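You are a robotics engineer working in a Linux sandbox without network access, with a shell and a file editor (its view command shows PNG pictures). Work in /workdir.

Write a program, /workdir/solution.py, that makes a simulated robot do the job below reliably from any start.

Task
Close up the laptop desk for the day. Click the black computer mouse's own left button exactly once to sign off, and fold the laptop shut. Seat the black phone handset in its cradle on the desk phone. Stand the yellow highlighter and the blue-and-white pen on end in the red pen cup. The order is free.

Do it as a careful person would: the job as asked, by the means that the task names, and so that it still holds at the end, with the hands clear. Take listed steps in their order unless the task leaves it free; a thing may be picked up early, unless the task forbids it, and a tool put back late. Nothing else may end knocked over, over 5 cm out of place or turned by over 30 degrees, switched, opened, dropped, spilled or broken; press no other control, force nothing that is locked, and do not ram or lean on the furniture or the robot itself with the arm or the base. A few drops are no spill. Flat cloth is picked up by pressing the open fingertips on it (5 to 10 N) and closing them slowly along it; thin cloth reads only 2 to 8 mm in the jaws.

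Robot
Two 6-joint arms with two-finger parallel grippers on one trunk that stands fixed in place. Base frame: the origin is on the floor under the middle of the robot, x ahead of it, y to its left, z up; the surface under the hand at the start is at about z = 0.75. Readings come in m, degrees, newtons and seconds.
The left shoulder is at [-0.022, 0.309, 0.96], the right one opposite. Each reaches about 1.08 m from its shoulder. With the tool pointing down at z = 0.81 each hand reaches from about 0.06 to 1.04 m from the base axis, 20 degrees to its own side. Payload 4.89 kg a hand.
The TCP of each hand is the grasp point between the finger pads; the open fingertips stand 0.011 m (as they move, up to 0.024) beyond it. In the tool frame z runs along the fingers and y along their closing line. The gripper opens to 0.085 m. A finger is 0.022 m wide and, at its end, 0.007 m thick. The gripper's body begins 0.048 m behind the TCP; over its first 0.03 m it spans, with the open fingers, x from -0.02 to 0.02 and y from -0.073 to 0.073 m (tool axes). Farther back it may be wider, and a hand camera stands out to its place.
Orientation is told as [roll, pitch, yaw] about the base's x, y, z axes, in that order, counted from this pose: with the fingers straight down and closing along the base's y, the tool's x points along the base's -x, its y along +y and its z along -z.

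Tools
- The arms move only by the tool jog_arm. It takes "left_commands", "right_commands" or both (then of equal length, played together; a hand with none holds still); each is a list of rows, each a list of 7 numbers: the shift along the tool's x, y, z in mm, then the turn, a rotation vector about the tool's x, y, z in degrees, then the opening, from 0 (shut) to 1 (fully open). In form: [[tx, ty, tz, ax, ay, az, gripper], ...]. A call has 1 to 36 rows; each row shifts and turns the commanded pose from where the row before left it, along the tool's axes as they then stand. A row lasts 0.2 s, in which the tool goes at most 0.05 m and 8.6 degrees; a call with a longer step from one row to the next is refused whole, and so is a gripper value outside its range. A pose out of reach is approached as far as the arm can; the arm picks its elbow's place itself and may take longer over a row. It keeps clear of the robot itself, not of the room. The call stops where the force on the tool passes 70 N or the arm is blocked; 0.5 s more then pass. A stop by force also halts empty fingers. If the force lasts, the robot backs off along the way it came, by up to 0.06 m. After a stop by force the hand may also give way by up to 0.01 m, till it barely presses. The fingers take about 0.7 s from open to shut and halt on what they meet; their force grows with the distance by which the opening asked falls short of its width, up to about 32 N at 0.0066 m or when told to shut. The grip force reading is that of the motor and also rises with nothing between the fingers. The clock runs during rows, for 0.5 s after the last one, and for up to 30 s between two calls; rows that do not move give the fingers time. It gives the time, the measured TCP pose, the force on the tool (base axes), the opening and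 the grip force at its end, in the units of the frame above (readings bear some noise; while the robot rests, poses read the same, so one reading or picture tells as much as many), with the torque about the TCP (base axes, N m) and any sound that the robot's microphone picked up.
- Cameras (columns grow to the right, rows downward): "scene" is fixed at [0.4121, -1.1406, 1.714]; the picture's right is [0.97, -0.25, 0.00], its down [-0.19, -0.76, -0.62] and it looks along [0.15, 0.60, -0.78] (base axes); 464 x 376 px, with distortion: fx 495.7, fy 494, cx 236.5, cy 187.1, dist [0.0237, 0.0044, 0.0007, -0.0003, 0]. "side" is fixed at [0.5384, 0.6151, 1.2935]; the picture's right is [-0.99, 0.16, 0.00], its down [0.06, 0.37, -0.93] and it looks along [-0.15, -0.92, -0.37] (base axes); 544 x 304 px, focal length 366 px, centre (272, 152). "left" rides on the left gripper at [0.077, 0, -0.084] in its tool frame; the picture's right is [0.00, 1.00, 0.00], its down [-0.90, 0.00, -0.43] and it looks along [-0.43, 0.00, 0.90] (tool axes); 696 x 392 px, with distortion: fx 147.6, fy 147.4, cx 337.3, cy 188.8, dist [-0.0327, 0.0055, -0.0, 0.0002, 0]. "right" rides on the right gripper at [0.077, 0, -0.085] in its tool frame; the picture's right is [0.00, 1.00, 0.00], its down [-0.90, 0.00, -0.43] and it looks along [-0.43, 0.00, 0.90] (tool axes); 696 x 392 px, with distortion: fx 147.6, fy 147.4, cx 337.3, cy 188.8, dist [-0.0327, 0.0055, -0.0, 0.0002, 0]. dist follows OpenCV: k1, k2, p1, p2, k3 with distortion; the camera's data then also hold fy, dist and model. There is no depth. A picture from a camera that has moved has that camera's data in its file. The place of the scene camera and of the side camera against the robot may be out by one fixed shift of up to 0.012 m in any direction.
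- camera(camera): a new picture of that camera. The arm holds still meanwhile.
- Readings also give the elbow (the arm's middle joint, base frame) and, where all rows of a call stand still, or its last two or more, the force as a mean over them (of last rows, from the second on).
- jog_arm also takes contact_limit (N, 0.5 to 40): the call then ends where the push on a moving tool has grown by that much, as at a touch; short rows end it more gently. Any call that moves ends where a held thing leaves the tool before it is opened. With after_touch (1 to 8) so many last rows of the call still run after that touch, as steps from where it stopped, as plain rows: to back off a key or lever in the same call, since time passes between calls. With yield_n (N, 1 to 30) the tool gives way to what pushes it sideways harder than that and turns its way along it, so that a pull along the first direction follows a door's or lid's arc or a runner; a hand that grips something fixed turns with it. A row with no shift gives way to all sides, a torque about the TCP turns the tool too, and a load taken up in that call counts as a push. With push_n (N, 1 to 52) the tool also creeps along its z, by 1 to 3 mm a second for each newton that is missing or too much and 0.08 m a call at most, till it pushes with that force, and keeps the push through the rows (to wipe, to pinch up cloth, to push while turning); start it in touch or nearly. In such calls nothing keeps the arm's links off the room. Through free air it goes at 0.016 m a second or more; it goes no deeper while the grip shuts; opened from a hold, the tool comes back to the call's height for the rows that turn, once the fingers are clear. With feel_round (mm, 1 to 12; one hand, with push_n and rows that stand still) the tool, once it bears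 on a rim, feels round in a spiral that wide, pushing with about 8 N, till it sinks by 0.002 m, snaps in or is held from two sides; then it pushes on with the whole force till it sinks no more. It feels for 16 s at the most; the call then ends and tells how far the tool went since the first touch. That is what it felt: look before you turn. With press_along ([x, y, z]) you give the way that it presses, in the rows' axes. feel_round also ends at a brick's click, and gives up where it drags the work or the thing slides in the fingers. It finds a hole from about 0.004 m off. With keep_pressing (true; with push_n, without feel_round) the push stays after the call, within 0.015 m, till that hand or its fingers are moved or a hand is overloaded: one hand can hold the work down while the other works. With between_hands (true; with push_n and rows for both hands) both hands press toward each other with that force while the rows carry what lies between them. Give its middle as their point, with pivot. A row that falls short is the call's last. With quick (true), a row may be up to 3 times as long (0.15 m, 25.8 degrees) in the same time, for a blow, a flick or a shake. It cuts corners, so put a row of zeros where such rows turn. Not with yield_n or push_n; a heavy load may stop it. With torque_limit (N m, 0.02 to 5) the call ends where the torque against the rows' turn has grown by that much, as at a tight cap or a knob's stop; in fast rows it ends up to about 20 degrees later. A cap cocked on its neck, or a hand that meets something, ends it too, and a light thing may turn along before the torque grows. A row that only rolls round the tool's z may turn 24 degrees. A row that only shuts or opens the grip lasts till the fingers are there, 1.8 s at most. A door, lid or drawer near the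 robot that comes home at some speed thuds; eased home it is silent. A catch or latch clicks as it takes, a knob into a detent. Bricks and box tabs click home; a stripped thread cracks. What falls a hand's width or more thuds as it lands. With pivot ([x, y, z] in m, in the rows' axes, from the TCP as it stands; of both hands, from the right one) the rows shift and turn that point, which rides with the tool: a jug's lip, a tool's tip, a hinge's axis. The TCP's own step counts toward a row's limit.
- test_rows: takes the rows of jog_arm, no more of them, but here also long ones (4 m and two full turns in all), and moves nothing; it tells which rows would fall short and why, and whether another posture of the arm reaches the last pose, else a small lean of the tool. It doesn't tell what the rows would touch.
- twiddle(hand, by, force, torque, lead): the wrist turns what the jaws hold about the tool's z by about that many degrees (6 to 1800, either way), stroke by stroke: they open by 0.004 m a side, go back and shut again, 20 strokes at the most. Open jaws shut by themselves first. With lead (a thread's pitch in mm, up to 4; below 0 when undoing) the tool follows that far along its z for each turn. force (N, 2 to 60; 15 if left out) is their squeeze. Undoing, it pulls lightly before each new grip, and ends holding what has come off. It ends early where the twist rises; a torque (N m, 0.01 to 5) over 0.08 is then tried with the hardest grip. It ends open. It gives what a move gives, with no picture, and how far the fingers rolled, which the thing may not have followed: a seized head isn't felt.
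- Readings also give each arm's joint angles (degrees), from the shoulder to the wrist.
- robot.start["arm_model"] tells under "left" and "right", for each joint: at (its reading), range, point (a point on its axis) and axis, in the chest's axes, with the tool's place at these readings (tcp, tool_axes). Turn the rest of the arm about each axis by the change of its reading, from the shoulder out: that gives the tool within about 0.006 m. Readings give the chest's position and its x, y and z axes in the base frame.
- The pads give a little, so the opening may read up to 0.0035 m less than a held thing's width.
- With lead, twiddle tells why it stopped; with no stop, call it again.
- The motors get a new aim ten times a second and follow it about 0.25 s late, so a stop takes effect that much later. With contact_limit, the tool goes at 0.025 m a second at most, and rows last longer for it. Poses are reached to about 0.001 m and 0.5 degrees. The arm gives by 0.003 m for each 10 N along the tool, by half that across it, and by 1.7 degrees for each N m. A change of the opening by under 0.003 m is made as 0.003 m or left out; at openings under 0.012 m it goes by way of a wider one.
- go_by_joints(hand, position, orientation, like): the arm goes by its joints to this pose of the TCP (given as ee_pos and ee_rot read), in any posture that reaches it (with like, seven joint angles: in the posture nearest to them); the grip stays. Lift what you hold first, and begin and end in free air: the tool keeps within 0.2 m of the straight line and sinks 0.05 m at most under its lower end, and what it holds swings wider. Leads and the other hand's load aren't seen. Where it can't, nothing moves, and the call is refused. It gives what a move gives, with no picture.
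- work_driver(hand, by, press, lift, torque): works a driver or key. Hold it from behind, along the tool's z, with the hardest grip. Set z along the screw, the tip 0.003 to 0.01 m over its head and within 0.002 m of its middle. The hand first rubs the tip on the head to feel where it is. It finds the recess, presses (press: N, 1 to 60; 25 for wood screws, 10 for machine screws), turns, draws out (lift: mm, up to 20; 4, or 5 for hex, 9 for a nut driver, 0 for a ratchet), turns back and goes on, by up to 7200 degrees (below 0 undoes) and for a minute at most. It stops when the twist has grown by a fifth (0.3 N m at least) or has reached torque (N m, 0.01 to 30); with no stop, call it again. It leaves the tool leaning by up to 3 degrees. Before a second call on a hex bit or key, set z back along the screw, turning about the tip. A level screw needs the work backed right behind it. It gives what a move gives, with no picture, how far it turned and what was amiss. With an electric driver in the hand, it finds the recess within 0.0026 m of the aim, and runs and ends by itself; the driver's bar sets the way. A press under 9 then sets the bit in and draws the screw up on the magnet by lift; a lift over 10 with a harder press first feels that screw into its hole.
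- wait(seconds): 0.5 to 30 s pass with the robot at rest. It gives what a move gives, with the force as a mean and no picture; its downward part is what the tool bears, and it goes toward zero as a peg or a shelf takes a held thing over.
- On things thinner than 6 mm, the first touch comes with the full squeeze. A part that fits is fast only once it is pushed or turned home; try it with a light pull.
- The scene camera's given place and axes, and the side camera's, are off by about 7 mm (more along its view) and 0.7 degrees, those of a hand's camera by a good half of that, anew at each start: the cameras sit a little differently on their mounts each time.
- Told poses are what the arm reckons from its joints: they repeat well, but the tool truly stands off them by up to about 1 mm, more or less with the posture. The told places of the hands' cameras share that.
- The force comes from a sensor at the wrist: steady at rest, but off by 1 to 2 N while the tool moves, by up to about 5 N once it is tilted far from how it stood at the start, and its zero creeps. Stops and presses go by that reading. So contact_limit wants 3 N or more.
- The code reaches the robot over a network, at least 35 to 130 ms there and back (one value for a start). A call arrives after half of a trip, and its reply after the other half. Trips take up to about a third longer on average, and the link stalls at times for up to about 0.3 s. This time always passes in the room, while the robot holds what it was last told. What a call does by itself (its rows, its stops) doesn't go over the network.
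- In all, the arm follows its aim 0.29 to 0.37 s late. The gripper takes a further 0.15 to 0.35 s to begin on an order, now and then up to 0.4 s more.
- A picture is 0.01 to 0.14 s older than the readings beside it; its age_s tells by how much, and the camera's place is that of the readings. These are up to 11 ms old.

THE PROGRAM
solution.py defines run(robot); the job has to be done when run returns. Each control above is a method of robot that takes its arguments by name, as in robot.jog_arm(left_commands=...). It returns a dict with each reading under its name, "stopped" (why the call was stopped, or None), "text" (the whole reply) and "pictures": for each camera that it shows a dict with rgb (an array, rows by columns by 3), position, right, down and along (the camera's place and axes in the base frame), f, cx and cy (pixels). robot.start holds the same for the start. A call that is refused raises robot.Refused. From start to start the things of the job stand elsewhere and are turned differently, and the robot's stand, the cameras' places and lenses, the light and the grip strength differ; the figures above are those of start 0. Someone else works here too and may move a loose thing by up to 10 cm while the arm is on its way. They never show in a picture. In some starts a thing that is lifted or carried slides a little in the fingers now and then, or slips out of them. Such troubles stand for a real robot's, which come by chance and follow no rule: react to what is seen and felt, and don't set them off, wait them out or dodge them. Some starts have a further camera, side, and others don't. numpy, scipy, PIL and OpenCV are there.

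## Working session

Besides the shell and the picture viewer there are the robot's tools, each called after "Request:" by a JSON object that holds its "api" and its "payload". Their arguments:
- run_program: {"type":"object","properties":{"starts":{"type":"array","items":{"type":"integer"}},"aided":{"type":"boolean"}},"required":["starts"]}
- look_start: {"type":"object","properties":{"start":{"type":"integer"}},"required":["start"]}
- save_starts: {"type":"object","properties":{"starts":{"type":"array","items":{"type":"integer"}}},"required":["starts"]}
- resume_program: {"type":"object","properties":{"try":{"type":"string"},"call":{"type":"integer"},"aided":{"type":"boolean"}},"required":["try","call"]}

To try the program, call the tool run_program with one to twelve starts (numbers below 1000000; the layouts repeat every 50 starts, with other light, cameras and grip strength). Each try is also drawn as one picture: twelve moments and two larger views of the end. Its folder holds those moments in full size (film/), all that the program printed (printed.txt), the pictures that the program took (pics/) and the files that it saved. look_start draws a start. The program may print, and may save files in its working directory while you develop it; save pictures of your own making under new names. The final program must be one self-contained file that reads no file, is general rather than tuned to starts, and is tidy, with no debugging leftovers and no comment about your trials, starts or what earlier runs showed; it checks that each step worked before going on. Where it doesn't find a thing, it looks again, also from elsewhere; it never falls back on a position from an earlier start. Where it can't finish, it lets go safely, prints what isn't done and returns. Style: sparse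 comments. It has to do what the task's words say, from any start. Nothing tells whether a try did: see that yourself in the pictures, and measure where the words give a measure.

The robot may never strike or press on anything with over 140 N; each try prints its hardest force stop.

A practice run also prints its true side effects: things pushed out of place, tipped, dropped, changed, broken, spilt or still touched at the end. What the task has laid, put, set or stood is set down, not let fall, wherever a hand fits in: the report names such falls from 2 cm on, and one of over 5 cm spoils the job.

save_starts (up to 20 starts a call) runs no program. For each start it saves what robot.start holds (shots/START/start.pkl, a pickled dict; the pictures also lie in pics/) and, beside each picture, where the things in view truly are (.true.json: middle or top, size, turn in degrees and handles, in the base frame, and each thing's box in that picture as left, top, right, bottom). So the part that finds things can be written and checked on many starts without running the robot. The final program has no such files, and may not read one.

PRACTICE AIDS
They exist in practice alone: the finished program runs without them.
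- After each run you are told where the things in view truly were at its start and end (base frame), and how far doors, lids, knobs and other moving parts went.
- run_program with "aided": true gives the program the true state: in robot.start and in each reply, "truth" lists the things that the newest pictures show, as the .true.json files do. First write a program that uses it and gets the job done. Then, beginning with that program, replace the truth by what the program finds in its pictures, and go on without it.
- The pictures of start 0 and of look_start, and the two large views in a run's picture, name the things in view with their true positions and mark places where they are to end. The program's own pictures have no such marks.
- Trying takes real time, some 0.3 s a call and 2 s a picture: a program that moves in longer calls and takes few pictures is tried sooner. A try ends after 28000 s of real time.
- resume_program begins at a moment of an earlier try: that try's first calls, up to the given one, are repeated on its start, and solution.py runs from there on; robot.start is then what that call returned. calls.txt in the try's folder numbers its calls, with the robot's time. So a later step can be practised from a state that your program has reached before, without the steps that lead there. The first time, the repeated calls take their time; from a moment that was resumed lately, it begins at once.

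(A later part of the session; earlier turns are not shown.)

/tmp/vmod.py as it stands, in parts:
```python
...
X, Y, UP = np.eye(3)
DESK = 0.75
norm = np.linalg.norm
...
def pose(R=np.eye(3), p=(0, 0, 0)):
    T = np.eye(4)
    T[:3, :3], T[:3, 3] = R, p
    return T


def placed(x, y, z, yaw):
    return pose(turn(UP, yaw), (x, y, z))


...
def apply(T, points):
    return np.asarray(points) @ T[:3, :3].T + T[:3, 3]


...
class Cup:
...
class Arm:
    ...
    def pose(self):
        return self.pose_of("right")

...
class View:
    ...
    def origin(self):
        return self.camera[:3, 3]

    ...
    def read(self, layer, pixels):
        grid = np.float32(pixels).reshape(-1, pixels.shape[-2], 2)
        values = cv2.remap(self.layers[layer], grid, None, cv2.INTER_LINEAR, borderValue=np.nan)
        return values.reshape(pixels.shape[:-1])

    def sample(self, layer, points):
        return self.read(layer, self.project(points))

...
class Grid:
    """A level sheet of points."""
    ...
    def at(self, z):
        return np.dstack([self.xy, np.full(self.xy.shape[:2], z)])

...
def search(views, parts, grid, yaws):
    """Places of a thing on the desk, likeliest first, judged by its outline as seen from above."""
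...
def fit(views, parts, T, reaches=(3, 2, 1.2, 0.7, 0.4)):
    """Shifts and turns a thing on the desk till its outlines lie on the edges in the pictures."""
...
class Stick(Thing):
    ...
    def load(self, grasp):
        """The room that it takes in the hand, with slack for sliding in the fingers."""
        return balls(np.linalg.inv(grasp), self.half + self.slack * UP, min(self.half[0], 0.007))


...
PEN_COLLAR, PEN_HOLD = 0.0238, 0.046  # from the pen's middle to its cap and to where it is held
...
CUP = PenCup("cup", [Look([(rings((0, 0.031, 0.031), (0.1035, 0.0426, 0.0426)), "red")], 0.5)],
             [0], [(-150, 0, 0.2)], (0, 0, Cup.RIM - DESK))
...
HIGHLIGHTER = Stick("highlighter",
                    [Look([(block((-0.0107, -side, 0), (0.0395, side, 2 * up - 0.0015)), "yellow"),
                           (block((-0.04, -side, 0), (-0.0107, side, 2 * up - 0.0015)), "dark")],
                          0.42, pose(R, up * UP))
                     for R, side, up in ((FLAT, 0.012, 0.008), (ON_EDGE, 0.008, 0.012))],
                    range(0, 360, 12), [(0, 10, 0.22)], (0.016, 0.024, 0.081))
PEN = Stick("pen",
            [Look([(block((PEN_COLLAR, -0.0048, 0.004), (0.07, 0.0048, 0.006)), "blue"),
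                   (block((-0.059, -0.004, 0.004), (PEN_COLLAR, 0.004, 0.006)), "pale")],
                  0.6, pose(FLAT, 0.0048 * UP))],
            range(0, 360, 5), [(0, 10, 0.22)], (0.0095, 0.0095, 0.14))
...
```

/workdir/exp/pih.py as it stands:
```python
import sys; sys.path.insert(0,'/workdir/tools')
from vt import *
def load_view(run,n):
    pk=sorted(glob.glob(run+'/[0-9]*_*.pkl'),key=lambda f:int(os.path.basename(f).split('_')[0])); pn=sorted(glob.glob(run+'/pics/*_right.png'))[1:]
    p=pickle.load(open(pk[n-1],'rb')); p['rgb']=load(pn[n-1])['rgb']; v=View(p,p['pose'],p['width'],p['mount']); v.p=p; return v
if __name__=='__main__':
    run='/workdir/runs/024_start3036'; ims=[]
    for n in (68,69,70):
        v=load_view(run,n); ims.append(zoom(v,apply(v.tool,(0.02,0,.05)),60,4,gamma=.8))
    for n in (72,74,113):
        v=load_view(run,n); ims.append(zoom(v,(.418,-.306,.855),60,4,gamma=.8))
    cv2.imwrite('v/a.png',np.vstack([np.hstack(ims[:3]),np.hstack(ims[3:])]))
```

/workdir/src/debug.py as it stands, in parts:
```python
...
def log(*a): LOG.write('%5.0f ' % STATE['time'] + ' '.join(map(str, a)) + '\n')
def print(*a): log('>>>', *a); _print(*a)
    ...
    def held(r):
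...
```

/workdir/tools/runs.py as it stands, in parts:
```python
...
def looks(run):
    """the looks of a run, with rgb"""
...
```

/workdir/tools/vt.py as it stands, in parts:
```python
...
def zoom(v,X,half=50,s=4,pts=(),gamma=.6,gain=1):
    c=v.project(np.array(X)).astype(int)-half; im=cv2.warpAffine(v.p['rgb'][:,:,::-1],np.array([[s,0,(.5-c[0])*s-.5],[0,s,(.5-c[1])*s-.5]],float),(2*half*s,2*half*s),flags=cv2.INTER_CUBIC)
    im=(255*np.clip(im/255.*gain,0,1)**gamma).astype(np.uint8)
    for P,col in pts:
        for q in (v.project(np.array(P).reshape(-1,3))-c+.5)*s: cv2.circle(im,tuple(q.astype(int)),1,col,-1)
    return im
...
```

View /workdir/v/a.png

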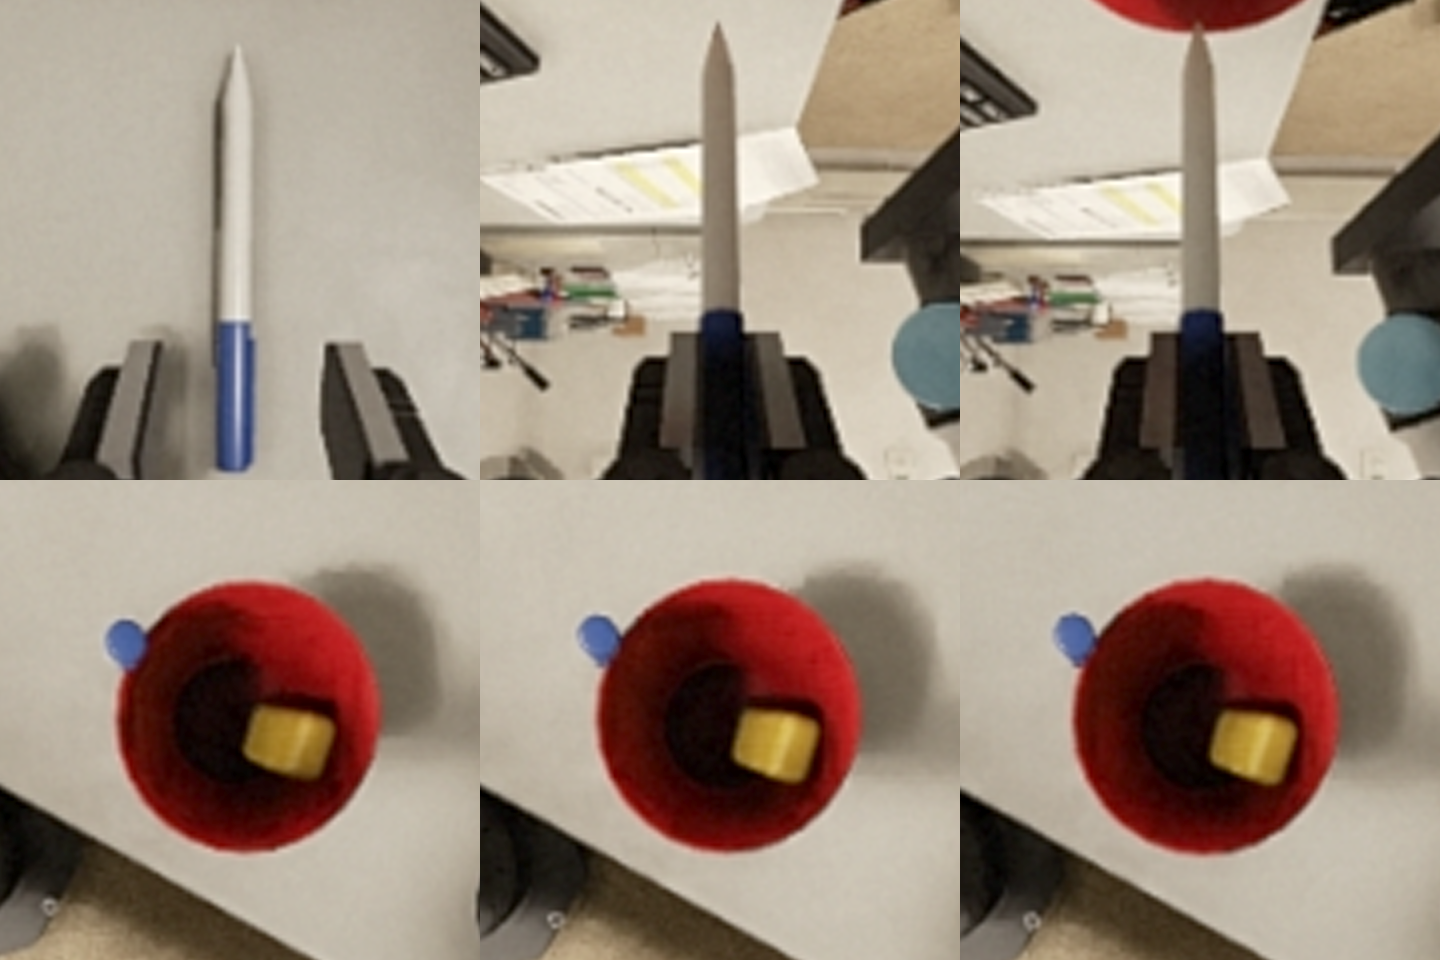

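```bash
cd /workdir && python3 - <<'EOF'
import glob,re
for f in sorted(glob.glob('/workdir/runs/0[12]*/log.txt')):
    L=open(f).read().split('\n'); slip=sum('slipped' in l for l in L); out=[]
    for i,l in enumerate(L):
        m=re.search(r'picked pen width (\S+) axis tilt (\d+)',l)
        if m:
            for x in L[i+1:i+12]:
                k=re.search(r'feel 3 .* in hand (\[.*\]) tilt (\d+)',x)
                if k: out.append((m[2],k[1],k[2])); break
                if 'Setback' in x: out.append((m[2],'setback')); break
    if out and (slip or len(out)>1 or out[0][0]!='50' or out[0][-1] not in '567'): print(f.split('/')[-2],'slips',slip,out)
EOF
cat > exp/pih2.py <<'EOF'
import sys; sys.path.insert(0,'/workdir/exp')
from pih import *
def cases():
    for f in sorted(glob.glob('/workdir/runs/02*/*pen_in_hand*.pkl')):
        run=os.path.dirname(f); n=int(os.path.basename(f).split('_')[0])
        if run.split('/')[-1][:3] in ('021','022'): 
            p=pickle.load(open(f,'rb')); p['rgb']=load(sorted(glob.glob(run+'/pics/*_right.png'))[-1])['rgb']; continue
        yield run.split('/')[-1],load_view(run,n)
if __name__=='__main__':
    ims=[]
    for name,v in cases():
        tool=v.p['tool']; held=np.linalg.inv(tool)
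        def across(layer, points): return v.sample(layer, apply(v.tool, np.array(points)[:, None] + np.outer(range(-3, 4), 0.001 * Y)))
        slides = np.arange(0.02, -0.006, -0.001)
        print(name,'axis',held[:3,2].round(2),np.median(across("blue", apply(held, np.outer(PEN_COLLAR - slides, UP))), 1).round(1))
        ims.append(zoom(v,apply(v.tool,(0.04,0,.05)),60,2,gamma=.8))
    while len(ims)%6: ims.append(ims[0]*0)
    cv2.imwrite('v/a.png',np.vstack([np.hstack(ims[i:i+6]) for i in range(0,len(ims),6)]))
EOF
python3 exp/pih2.py
```

```text
016_start0 slips 1 [('50', '[27.   0.5 54.5]', '6')]
016_start120 slips 0 [('70', '[35.2  0.2 36.7]', '6')]
016_start172 slips 1 [('50', '[26.8  0.  51.3]', '6')]
016_start226 slips 1 [('50', 'setback'), ('60', '[32.4  0.4 45.1]', '6')]
016_start281 slips 1 [('60', '[29.8  0.  43.4]', '5')]
017_start172 slips 1 [('50', '[25.1 -0.1 50.9]', '6')]
017_start563 slips 1 [('50', 'setback'), ('70', '[33.4 -0.1 36.7]', '6')]
017_start614 slips 1 [('50', 'setback'), ('50', '[27.5  0.2 52. ]', '6')]
020_start1002 slips 0 [('60', '[30.  -0.5 44.5]', '6')]
020_start1207 slips 1 [('70', '[34.   0.2 37.5]', '5')]
020_start1260 slips 1 [('50', '[13.7  0.3 61.9]', '17'), ('50', '[25.2 -0.6 52.6]', '6')]
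020_start1415 slips 1 [('50', 'setback'), ('70', '[33.8  0.1 37.9]', '5')]
020_start1518 slips 0 [('60', '[21.9 -0.4 54. ]', '11'), ('70', '[33.5 -0.2 36.7]', '5')]
023_start2021 slips 0 [('60', '[29.7 -0.4 43.4]', '6')]
023_start2279 slips 3 [('70', '[31.9  0.3 36.3]', '6')]
024_start2279 slips 0 [('90', '[-13.2  -0.2  19.4]', '90'), ('61', '[33.   0.3 42.6]', '2')]
024_start3014 slips 0 [('90', '[-11.6   1.1  20.6]', '90'), ('60', '[29.7 -1.1 44.5]', '2')]
024_start3036 slips 3 [('90', 'setback'), ('60', '[18.9  0.1 55.7]', '14')]
023_start2021 axis [-0.9  0.  -0.5] [-1.1 -1.1 -1.2 -1.  -1.1 -1.3 -1.3 -1.2 -1.2 -1.3 -1.3 -1.2 -1.2 -1.1 -1.3 -1.3 -1.2 -1.  -0.4  0.2  nan  nan  nan  nan  nan  nan]
023_start2073 axis [-0.8 -0.  -0.6] [-1.  -0.9 -0.9 -0.9 -0.9 -0.9 -0.9 -0.9 -0.9 -0.9 -0.9 -0.9 -0.9 -0.9 -0.6 -0.1  0.7  1.7  1.9  2.   1.9  nan  nan  nan  nan  nan]
023_start2124 axis [-0.8  0.  -0.7] [-1.  -0.9 -0.9 -0.9 -0.9 -0.9 -0.9 -0.9 -0.9 -0.9 -1.  -1.  -1.  -1.  -1.  -1.  -0.9 -0.5  0.2  1.2  1.7  nan  nan  nan  nan  nan]
023_start2175 axis [-0.8  0.  -0.6] [-0.7 -0.7 -0.7 -0.7 -0.7 -0.7 -0.8 -0.7 -0.7 -0.7 -0.7 -0.7 -0.7 -0.7 -0.4  0.1  1.2  1.9  2.1  2.2  nan  nan  nan  nan  nan  nan]
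023_start2228 axis [-0.8  0.  -0.6] [-0.7 -0.7 -0.7 -0.7 -0.7 -0.7 -0.7 -0.7 -0.7 -0.7 -0.8 -0.7 -0.7 -0.7 -0.7 -0.7 -0.6 -0.3  0.2  1.   1.7  nan  nan  nan  nan  nan]
023_start2279 axis [-0.9 -0.  -0.3] [-1.  -1.1 -1.  -1.  -1.1 -1.1 -1.  -1.  -1.  -1.1 -1.  -1.  -1.1 -1.1 -1.1 -1.1 -1.1 -0.9 -1.1  nan  nan  nan  nan  nan  nan  nan]
023_start2330 axis [-0.8 -0.  -0.7] [-0.9 -0.9 -0.9 -0.9 -0.9 -0.9 -0.9 -0.9 -0.8 -0.9 -0.9 -0.9 -0.8 -0.9 -0.8 -0.4  0.4  1.5  2.   2.1  2.   nan  nan  nan  nan  nan]
023_start2382 axis [-0.8 -0.  -0.7] [-0.7 -0.7 -0.7 -0.7 -0.7 -0.7 -0.7 -0.7 -0.7 -0.7 -0.7 -0.7 -0.7 -0.6 -0.6 -0.6 -0.5 -0.1  1.   nan  nan  nan  nan  nan  nan  nan]
023_start2434 axis [-0.8 -0.  -0.6] [-0.9 -0.9 -0.9 -0.9 -0.8 -0.8 -0.8 -0.8 -0.8 -0.8 -0.9 -0.9 -0.8 -0.8 -0.8 -0.8 -0.6 -0.1  0.7  1.5  1.9  nan  nan  nan  nan  nan]
023_start2486 axis [-0.8  0.  -0.6] [-1.4 -1.4 -1.3 -1.3 -1.3 -1.2 -1.2 -1.3 -1.3 -1.3 -1.3 -1.3 -1.2 -1.2 -1.2 -0.7 -0.   1.1  1.9  2.   2.   nan  nan  nan  nan  nan]
023_start2537 axis [-0.8  0.  -0.6] [-1.5 -1.5 -1.5 -1.6 -1.5 -1.5 -1.5 -1.6 -1.5 -1.5 -1.5 -1.6 -1.6 -1.6 -1.6 -1.6 -1.4 -0.9 -0.1  1.   1.5  1.7  nan  nan  nan  nan]
023_start2589 axis [-0.8 -0.  -0.7] [-1.  -1.  -0.9 -1.  -1.  -1.  -1.  -1.  -1.  -1.  -1.  -1.  -1.  -0.9 -0.9 -0.9 -0.9 -0.7 -0.2  0.9  1.6  nan  nan  nan  nan  nan]
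024_start2279 axis [-0.9 -0.  -0.5] [-0.9 -0.9 -1.  -1.  -1.  -1.  -1.  -1.  -1.  -1.  -1.  -1.  -1.  -1.  -1.1 -1.  -0.8 -0.2  0.7  1.6  1.8  nan  nan  nan  nan  nan]
024_start2279 axis [-0.9 -0.  -0.4] [-0.9 -0.9 -1.  -1.  -1.  -1.  -1.  -1.  -1.  -1.  -1.  -1.  -0.9 -0.9 -1.  -0.9 -0.7 -0.3  0.6  1.6  1.9  nan  nan  nan  nan  nan]
024_start3014 axis [-0.9  0.  -0.5] [-1.  -0.9 -0.8 -0.8 -0.9 -0.9 -0.8 -0.9 -0.9 -0.9 -0.9 -0.9 -0.8 -0.9 -0.8 -0.9 -0.8 -0.6 -0.2  0.5  1.4  nan  nan  nan  nan  nan]
024_start3014 axis [-0.9  0.  -0.4] [-0.9 -0.9 -0.9 -0.9 -0.9 -0.9 -0.9 -0.9 -0.9 -1.  -0.8 -0.7 -0.8 -0.9 -1.  -0.8 -0.6 -0.2  0.6  1.4  1.5  nan  nan  nan  nan  nan]
024_start3036 axis [-0.9  0.  -0.5] [-1.4 -1.4 -1.4 -1.4 -1.4 -1.3 -1.3 -1.3 -1.3 -1.3 -1.4 -1.4 -1.3 -1.4 -1.3 -1.2 -1.2 -1.1 -0.6  0.3  nan  nan  nan  nan  nan  nan]
```

View /workdir/v/a.png

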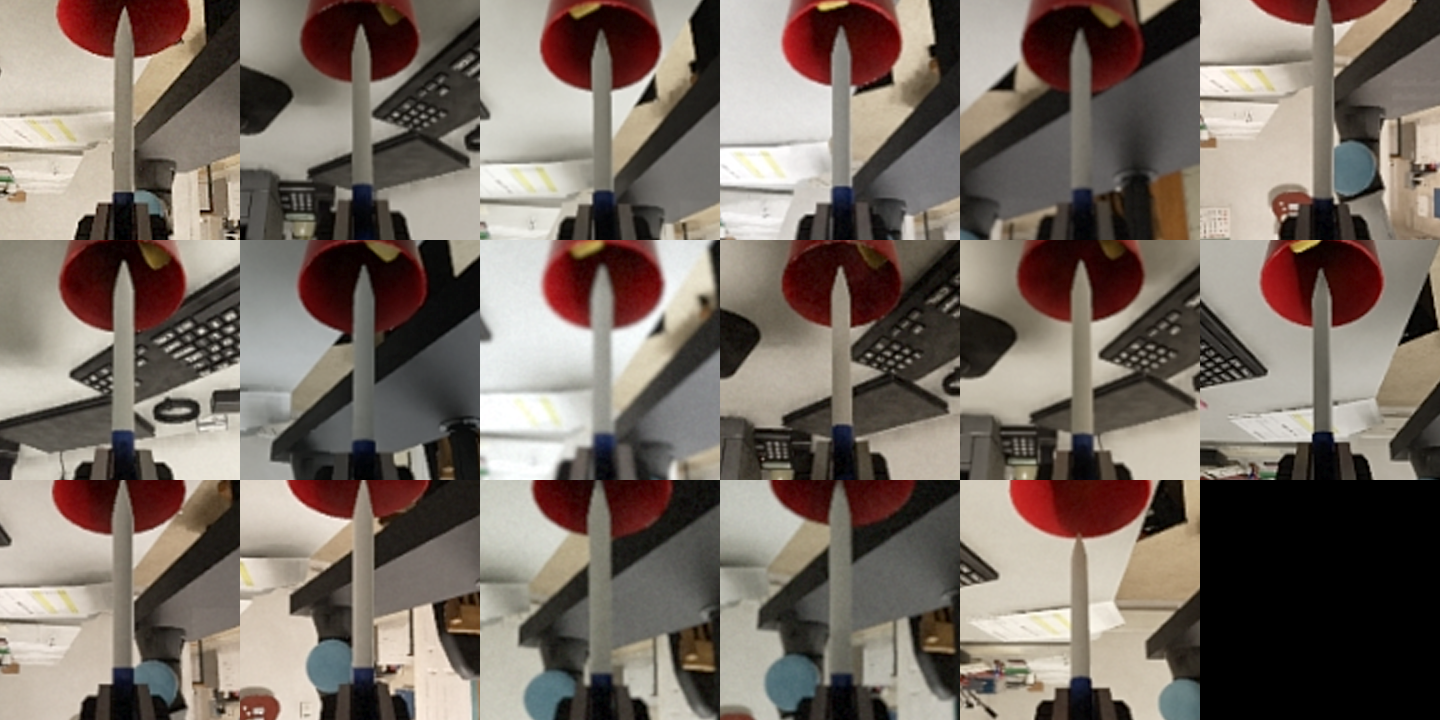

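```bash
cd /workdir && ls runs/021* runs/022* | head -40; cat > exp/pih3.py <<'EOF'
import sys; sys.path.insert(0,'/workdir/exp')
from pih2 import *
def true_held(v):
    t=v.p['truth']['pen']; c=apply(np.linalg.inv(v.tool),t['centre']); held=np.linalg.inv(v.p['tool'])
    piv=apply(held,PEN_HOLD*UP); a=(piv-c)*(1,0,1); a/=norm(a)
    return pose(np.c_[np.cross(held[:3,1],a),held[:3,1],a],c*(1,0,1))
if __name__=='__main__':
  for name,v in cases():
    H=true_held(v)
    def across(layer, points): return v.sample(layer, apply(v.tool, np.array(points)[:, None] + np.outer(range(-3, 4), 0.001 * Y)))
    zs=np.arange(.005,.04,.0005); b=np.median(across('blue',apply(H,np.outer(zs,UP))),1)
    col=zs[(b>.5).argmax()] if (b>.5).any() else np.nan
    zs=np.arange(-.02,-.08,-.0005); P=apply(H,np.outer(zs,UP)); pale,red,yel=(across(l,P) for l in ('pale','red','yellow'))
    past=~((pale>.6)&(red<1)&(yel<1)).any(1)
    print(name,'collar %.1f tip %.1f'%(col*1000,zs[past.argmax()]*1000),'barrel pale min %.1f red %.1f yel %.1f'%(pale[:70].max(1).min(),red[:70].min(1).max(),yel[:70].min(1).max()),'true tip-planned',(apply(H,PEN.foot)-apply(np.linalg.inv(v.p['tool']),PEN.foot))*1000)
EOF
python3 exp/pih3.py; grep -h pen_in_hand runs/02[124]*/log.txt
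```

```text
runs/021_start1260:
01_glimpse.pkl
02_pen_in_hand.pkl
03_glimpse.pkl
04_pen_in_hand.pkl
05_cup_in_cup_pen.pkl
06_in_cup_pen.pkl
calls.txt
film
film.png
log.txt
pics
printed.txt
solution.py

runs/022_start1518:
01_glimpse.pkl
02_pen_in_hand.pkl
03_glimpse.pkl
04_pen_in_hand.pkl
05_cup_in_cup_pen.pkl
06_in_cup_pen.pkl
calls.txt
film
film.png
log.txt
pics
printed.txt
solution.py
023_start2021 collar 22.5 tip -71.5 barrel pale min 2.8 red -0.1 yel -0.1 true tip-planned [-0.9  0.  -0.2]
023_start2073 collar 19.5 tip -73.5 barrel pale min 3.1 red -0.2 yel -0.1 true tip-planned [ 0.5  0.  -0.8]
023_start2124 collar 21.5 tip -71.0 barrel pale min 2.8 red -0.2 yel -0.3 true tip-planned [-0.7  0.4 -0.3]
023_start2175 collar 21.0 tip -70.0 barrel pale min 2.9 red -0.3 yel -0.3 true tip-planned [1.9 0.3 0.3]
023_start2228 collar 22.5 tip -71.5 barrel pale min 3.0 red -0.3 yel -0.3 true tip-planned [-0.6  0.7  0.3]
023_start2279 collar nan tip -71.5 barrel pale min 2.7 red -0.2 yel -0.2 true tip-planned [-2.4 -0.3  1.1]
023_start2330 collar 20.5 tip -74.0 barrel pale min 3.1 red -0.2 yel -0.2 true tip-planned [-0.2 -0.6  0.7]
023_start2382 collar 21.5 tip -72.0 barrel pale min 3.3 red -0.3 yel -0.3 true tip-planned [ 0.  -0.6 -0.5]
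023_start2434 collar 21.5 tip -73.0 barrel pale min 3.3 red -0.2 yel -0.3 true tip-planned [-0.9 -1.1  0.2]
023_start2486 collar 20.5 tip -75.0 barrel pale min 3.2 red -0.1 yel -0.1 true tip-planned [-1.4  0.1  1.7]
023_start2537 collar 22.0 tip -72.5 barrel pale min 2.7 red -0.1 yel 0.0 true tip-planned [-1.1 -0.2  0.6]
023_start2589 collar 20.0 tip -74.0 barrel pale min 3.0 red -0.2 yel -0.2 true tip-planned [-2.7 -0.2 -0.8]
024_start2279 collar 23.0 tip -71.5 barrel pale min 2.9 red -0.2 yel -0.2 true tip-planned [ 2.3 -0.4 -2.3]
024_start2279 collar 22.5 tip -71.0 barrel pale min 3.4 red -0.2 yel -0.2 true tip-planned [-2.1 -0.4  5.7]
024_start3014 collar 21.5 tip -71.0 barrel pale min 2.8 red -0.2 yel -0.2 true tip-planned [ 0.2  0.5 -3.2]
024_start3014 collar 22.5 tip -70.0 barrel pale min 2.9 red -0.2 yel -0.2 true tip-planned [-2.3  0.5  4.9]
024_start3036 collar 20.0 tip -73.0 barrel pale min 2.7 red 0.2 yel -0.0 true tip-planned [-29.9   1.   32.6]
  332  pen_in_hand pic 2 was [26.6  0.  51.2] now [20.3  0.  58.7] true [18.1 -0.5 58.9] tip moved 24
  338  pen_in_hand pic 4 was [20.3  0.  58.7] now [20.9  0.  60.7] true [19.1 -0.2 58.9] tip moved 3
  356  pen_in_hand pic 2 was [30.7  0.  44.2] now [22.9  0.  55.6] true [22.2 -0.4 53.8] tip moved 34
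  361  pen_in_hand pic 4 was [22.9  0.  55.6] now [24.3  0.  57.1] true [21.5 -0.1 53.9] tip moved 2
  379  pen_in_hand pic 56 was [31.5  0.3 43.6] now [33.3  0.3 40. ] true [32.8  0.5 42.9] tip moved 10
  384  pen_in_hand pic 58 was [33.3  0.3 40. ] now [33.3  0.3 40. ] true [32.8  0.3 42.4] tip moved 0
  366  pen_in_hand pic 56 was [30.6 -0.3 45.4] now [31.2 -0.3 42.1] true [30.  -1.4 43.7] tip moved 8
  372  pen_in_hand pic 58 was [31.2 -0.3 42.1] now [30.9 -0.3 42.8] true [30.5 -1.4 44.2] tip moved 2
  416  pen_in_hand pic 70 was [31.1 -0.6 43.7] now [31.1 -0.6 43.7] true [18.8 -0.1 56.1] tip moved 0
```

```bash
cd /workdir && cat > exp/incup.py <<'EOF'
import sys; sys.path.insert(0,'/workdir/exp')
from pih import *
def cases(pat='0[12]*'):
    for run in sorted(glob.glob(f'/workdir/runs/{pat}')):
        if os.path.basename(run)[:3] in ('018','019','021','022') or int(os.path.basename(run)[:3])<16: continue
        fs=[f for f in sorted(glob.glob(run+'/*_in_cup_*.pkl'),key=lambda f:int(os.path.basename(f).split('_')[0])) if os.path.basename(f).split('_')[1]=='in']
        for f in fs: yield os.path.basename(run),int(os.path.basename(f).split('_')[0]),run,f is fs[-1]
if __name__=='__main__':
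    ims=[]
    for name,n,run,last in cases():
        if not last: continue
        v=load_view(run,n); c=v.p['truth']['pen cup']['centre']
        im=zoom(v,(c[0],c[1],.855),44,2,gamma=.7); cv2.putText(im,name[9:],(3,12),0,.4,(255,0,0),1); ims.append(im)
    while len(ims)%9: ims.append(ims[0]*0)
    cv2.imwrite('v/a.png',np.vstack([np.hstack(ims[i:i+9]) for i in range(0,len(ims),9)]))
EOF
python3 exp/incup.py
```

```text
(no output)
```

View /workdir/v/a.png

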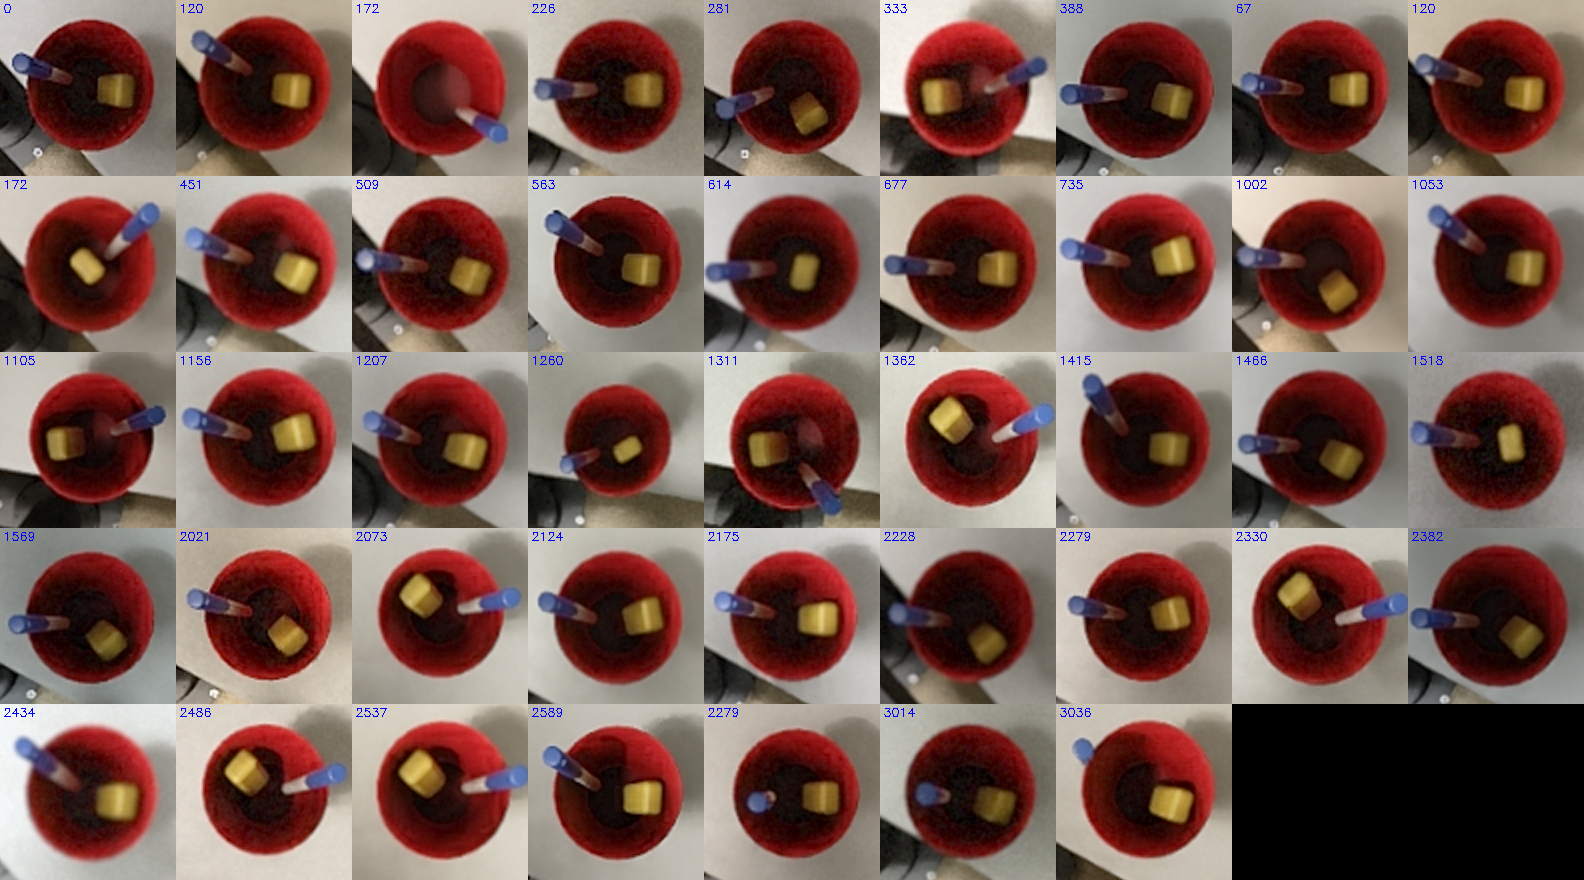

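```bash
cd /workdir && cat > exp/incup2.py <<'EOF'
import sys; sys.path.insert(0,'/workdir/exp')
from incup import *
rows={True:[],False:[]}
for name,n,run,last in cases():
    v=load_view(run,n); T=v.p['truth']
    if 'pen' not in T: continue
    cup=fit([v],CUP.looks[0].parts,placed(*T['pen cup']['centre'][:2],DESK,0))
    inside=norm(np.subtract(T['pen']['centre'],T['pen cup']['centre'])[:2])<.042 and T['pen']['tilt']<45
    top=Cup.FLOOR-DESK+.14; pts=Grid((-.055,-.055),(.055,.055),.002).at(top-.01)
    b=v.sample('blue',apply(cup,pts)); r=norm(pts[...,:2],axis=2)
    # same count on a sheet at the rim
    p2=Grid((-.055,-.055),(.055,.055),.002).at(Cup.RIM-DESK); b2=v.sample('blue',apply(cup,p2))
    rows[inside].append([name,n,*[int(((b>.5)&(r<R)).sum()) for R in (.032,.034,.036,.039)],'|',*[int(((b2>t)&(r<R)).sum()) for t in (.5,0) for R in (.036,.038,.04)],'h %.3f'%(v.origin[2]-Cup.RIM)])
for r in sorted(rows[True],key=lambda r:r[3])[:14]: print('in ',*r)
for r in sorted(rows[False],key=lambda r:-r[5]-r[12])[:10]: print('out',*r)
print(len(rows[True]),len(rows[False]))
EOF
python3 exp/incup2.py
```

```text
in  020_start1260 75 1 3 9 19 | 0 2 8 1 5 11 h 0.240
in  016_start120 56 2 4 7 14 | 0 1 4 3 6 10 h 0.196
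in  016_start120 58 2 4 8 14 | 0 1 3 3 6 10 h 0.196
in  016_start226 54 1 4 7 15 | 1 2 6 2 5 10 h 0.199
in  016_start226 56 2 4 7 15 | 1 3 7 4 7 11 h 0.197
in  017_start120 46 2 4 7 14 | 0 1 4 1 4 7 h 0.197
in  017_start120 50 2 4 7 14 | 0 3 7 1 4 8 h 0.197
in  017_start120 48 3 5 9 16 | 0 3 7 2 5 9 h 0.197
in  020_start1260 73 2 5 10 18 | 1 4 10 3 6 13 h 0.240
in  016_start67 44 3 6 10 18 | 0 1 6 1 4 10 h 0.201
in  023_start2175 46 3 6 10 16 | 1 3 7 3 7 11 h 0.202
in  016_start67 46 4 7 11 19 | 0 2 8 0 2 8 h 0.200
in  023_start2175 44 4 7 11 17 | 1 3 7 3 7 12 h 0.203
in  023_start2279 85 3 7 11 18 | 1 5 10 4 9 14 h 0.205
out 020_start1518 57 0 1 3 9 | 0 0 0 0 0 0 h 0.194
out 020_start1518 55 0 0 1 7 | 0 0 0 0 0 0 h 0.193
out 024_start3036 74 0 0 2 7 | 0 0 0 0 0 0 h 0.196
out 024_start3036 84 0 0 2 7 | 0 0 0 0 0 0 h 0.194
out 024_start3036 103 0 0 1 7 | 0 0 0 0 0 0 h 0.195
out 024_start3036 93 0 0 1 6 | 0 0 0 0 0 0 h 0.195
out 024_start3036 113 0 0 1 6 | 0 0 0 0 0 0 h 0.195
out 024_start3036 115 0 0 1 6 | 0 0 0 0 0 0 h 0.195
out 024_start3036 72 0 0 0 5 | 0 0 0 0 0 0 h 0.195
out 016_start0 26 0 0 0 0 | 0 0 0 0 0 0 h 0.203
131 163
```

```bash
cd /workdir && cat > exp/incup2.py <<'EOF'
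import sys; sys.path.insert(0,'/workdir/exp')
from incup import *
rows={}
for name,n,run,last in cases():
    v=load_view(run,n); T=v.p['truth']
    cup=fit([v],CUP.looks[0].parts,placed(*T['pen cup']['centre'][:2],DESK,0))
    for inmate,reach in ((HIGHLIGHTER, 0.039), (PEN, 0.055)):
        if inmate.name not in T: continue
        t=T[inmate.name]; inside=norm(np.subtract(t['centre'],T['pen cup']['centre'])[:2])<.042 and abs(t['tilt']-90)>40
        top = Cup.FLOOR - DESK + 2 * inmate.half[2]
        points = Grid((-reach, -reach), (reach, reach), 0.002).at(top - 0.01)
        coloured = v.sample(inmate.looks[0].parts[0][1], apply(cup, points)) > 0.5
        spots = points[coloured & (norm(points[..., :2], axis=2) < reach), :2]
        if len(spots)<=8:
            if inside: print('MISSED',name,n,inmate.name,len(spots))
            continue
        m=np.median(spots,0); r=[float(v.sample('red',apply(cup,[np.r_[m*min(1,R/norm(m)),top-.01]]))[0]) for R in (.028,.03,.032)]
        rows.setdefault((inmate.name,bool(inside)),[]).append([name,n,len(spots),int(sum(norm(spots,axis=1)<.039)),*np.round(r,1)])
for k,R in rows.items():
    print(k,len(R),'fewest',min(r[2] for r in R))
    for r in sorted(R,key=lambda r:-r[5] if k[1] else r[5])[:5]: print('  ',*r)
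EOF
python3 exp/incup2.py
```

```text
('highlighter', True) 230 fewest 100
   023_start2021 46 150 150 1.1 1.1 1.1
   016_start226 54 168 168 1.0 1.0 1.0
   016_start226 56 168 168 1.0 1.0 1.0
   016_start281 45 139 139 1.0 1.0 1.0
   016_start281 47 138 138 1.0 1.0 1.0
('pen', True) 131 fewest 29
   020_start1260 75 30 19 0.7 -0.2 -1.4
   020_start1260 73 29 18 0.1 -0.8 -2.0
   016_start67 44 35 18 -0.2 -0.9 -1.7
   017_start120 46 34 14 -0.6 -0.9 -1.1
   017_start120 48 36 16 -0.3 -0.9 -1.4
('pen', False) 20 fewest 15
   020_start1518 55 27 7 1.7 2.2 2.6
   020_start1518 57 31 9 2.7 2.6 1.2
   024_start3036 72 27 5 2.5 2.8 2.8
   024_start3036 93 26 6 2.9 2.9 3.0
   024_start3036 84 27 7 2.9 3.0 3.1
```

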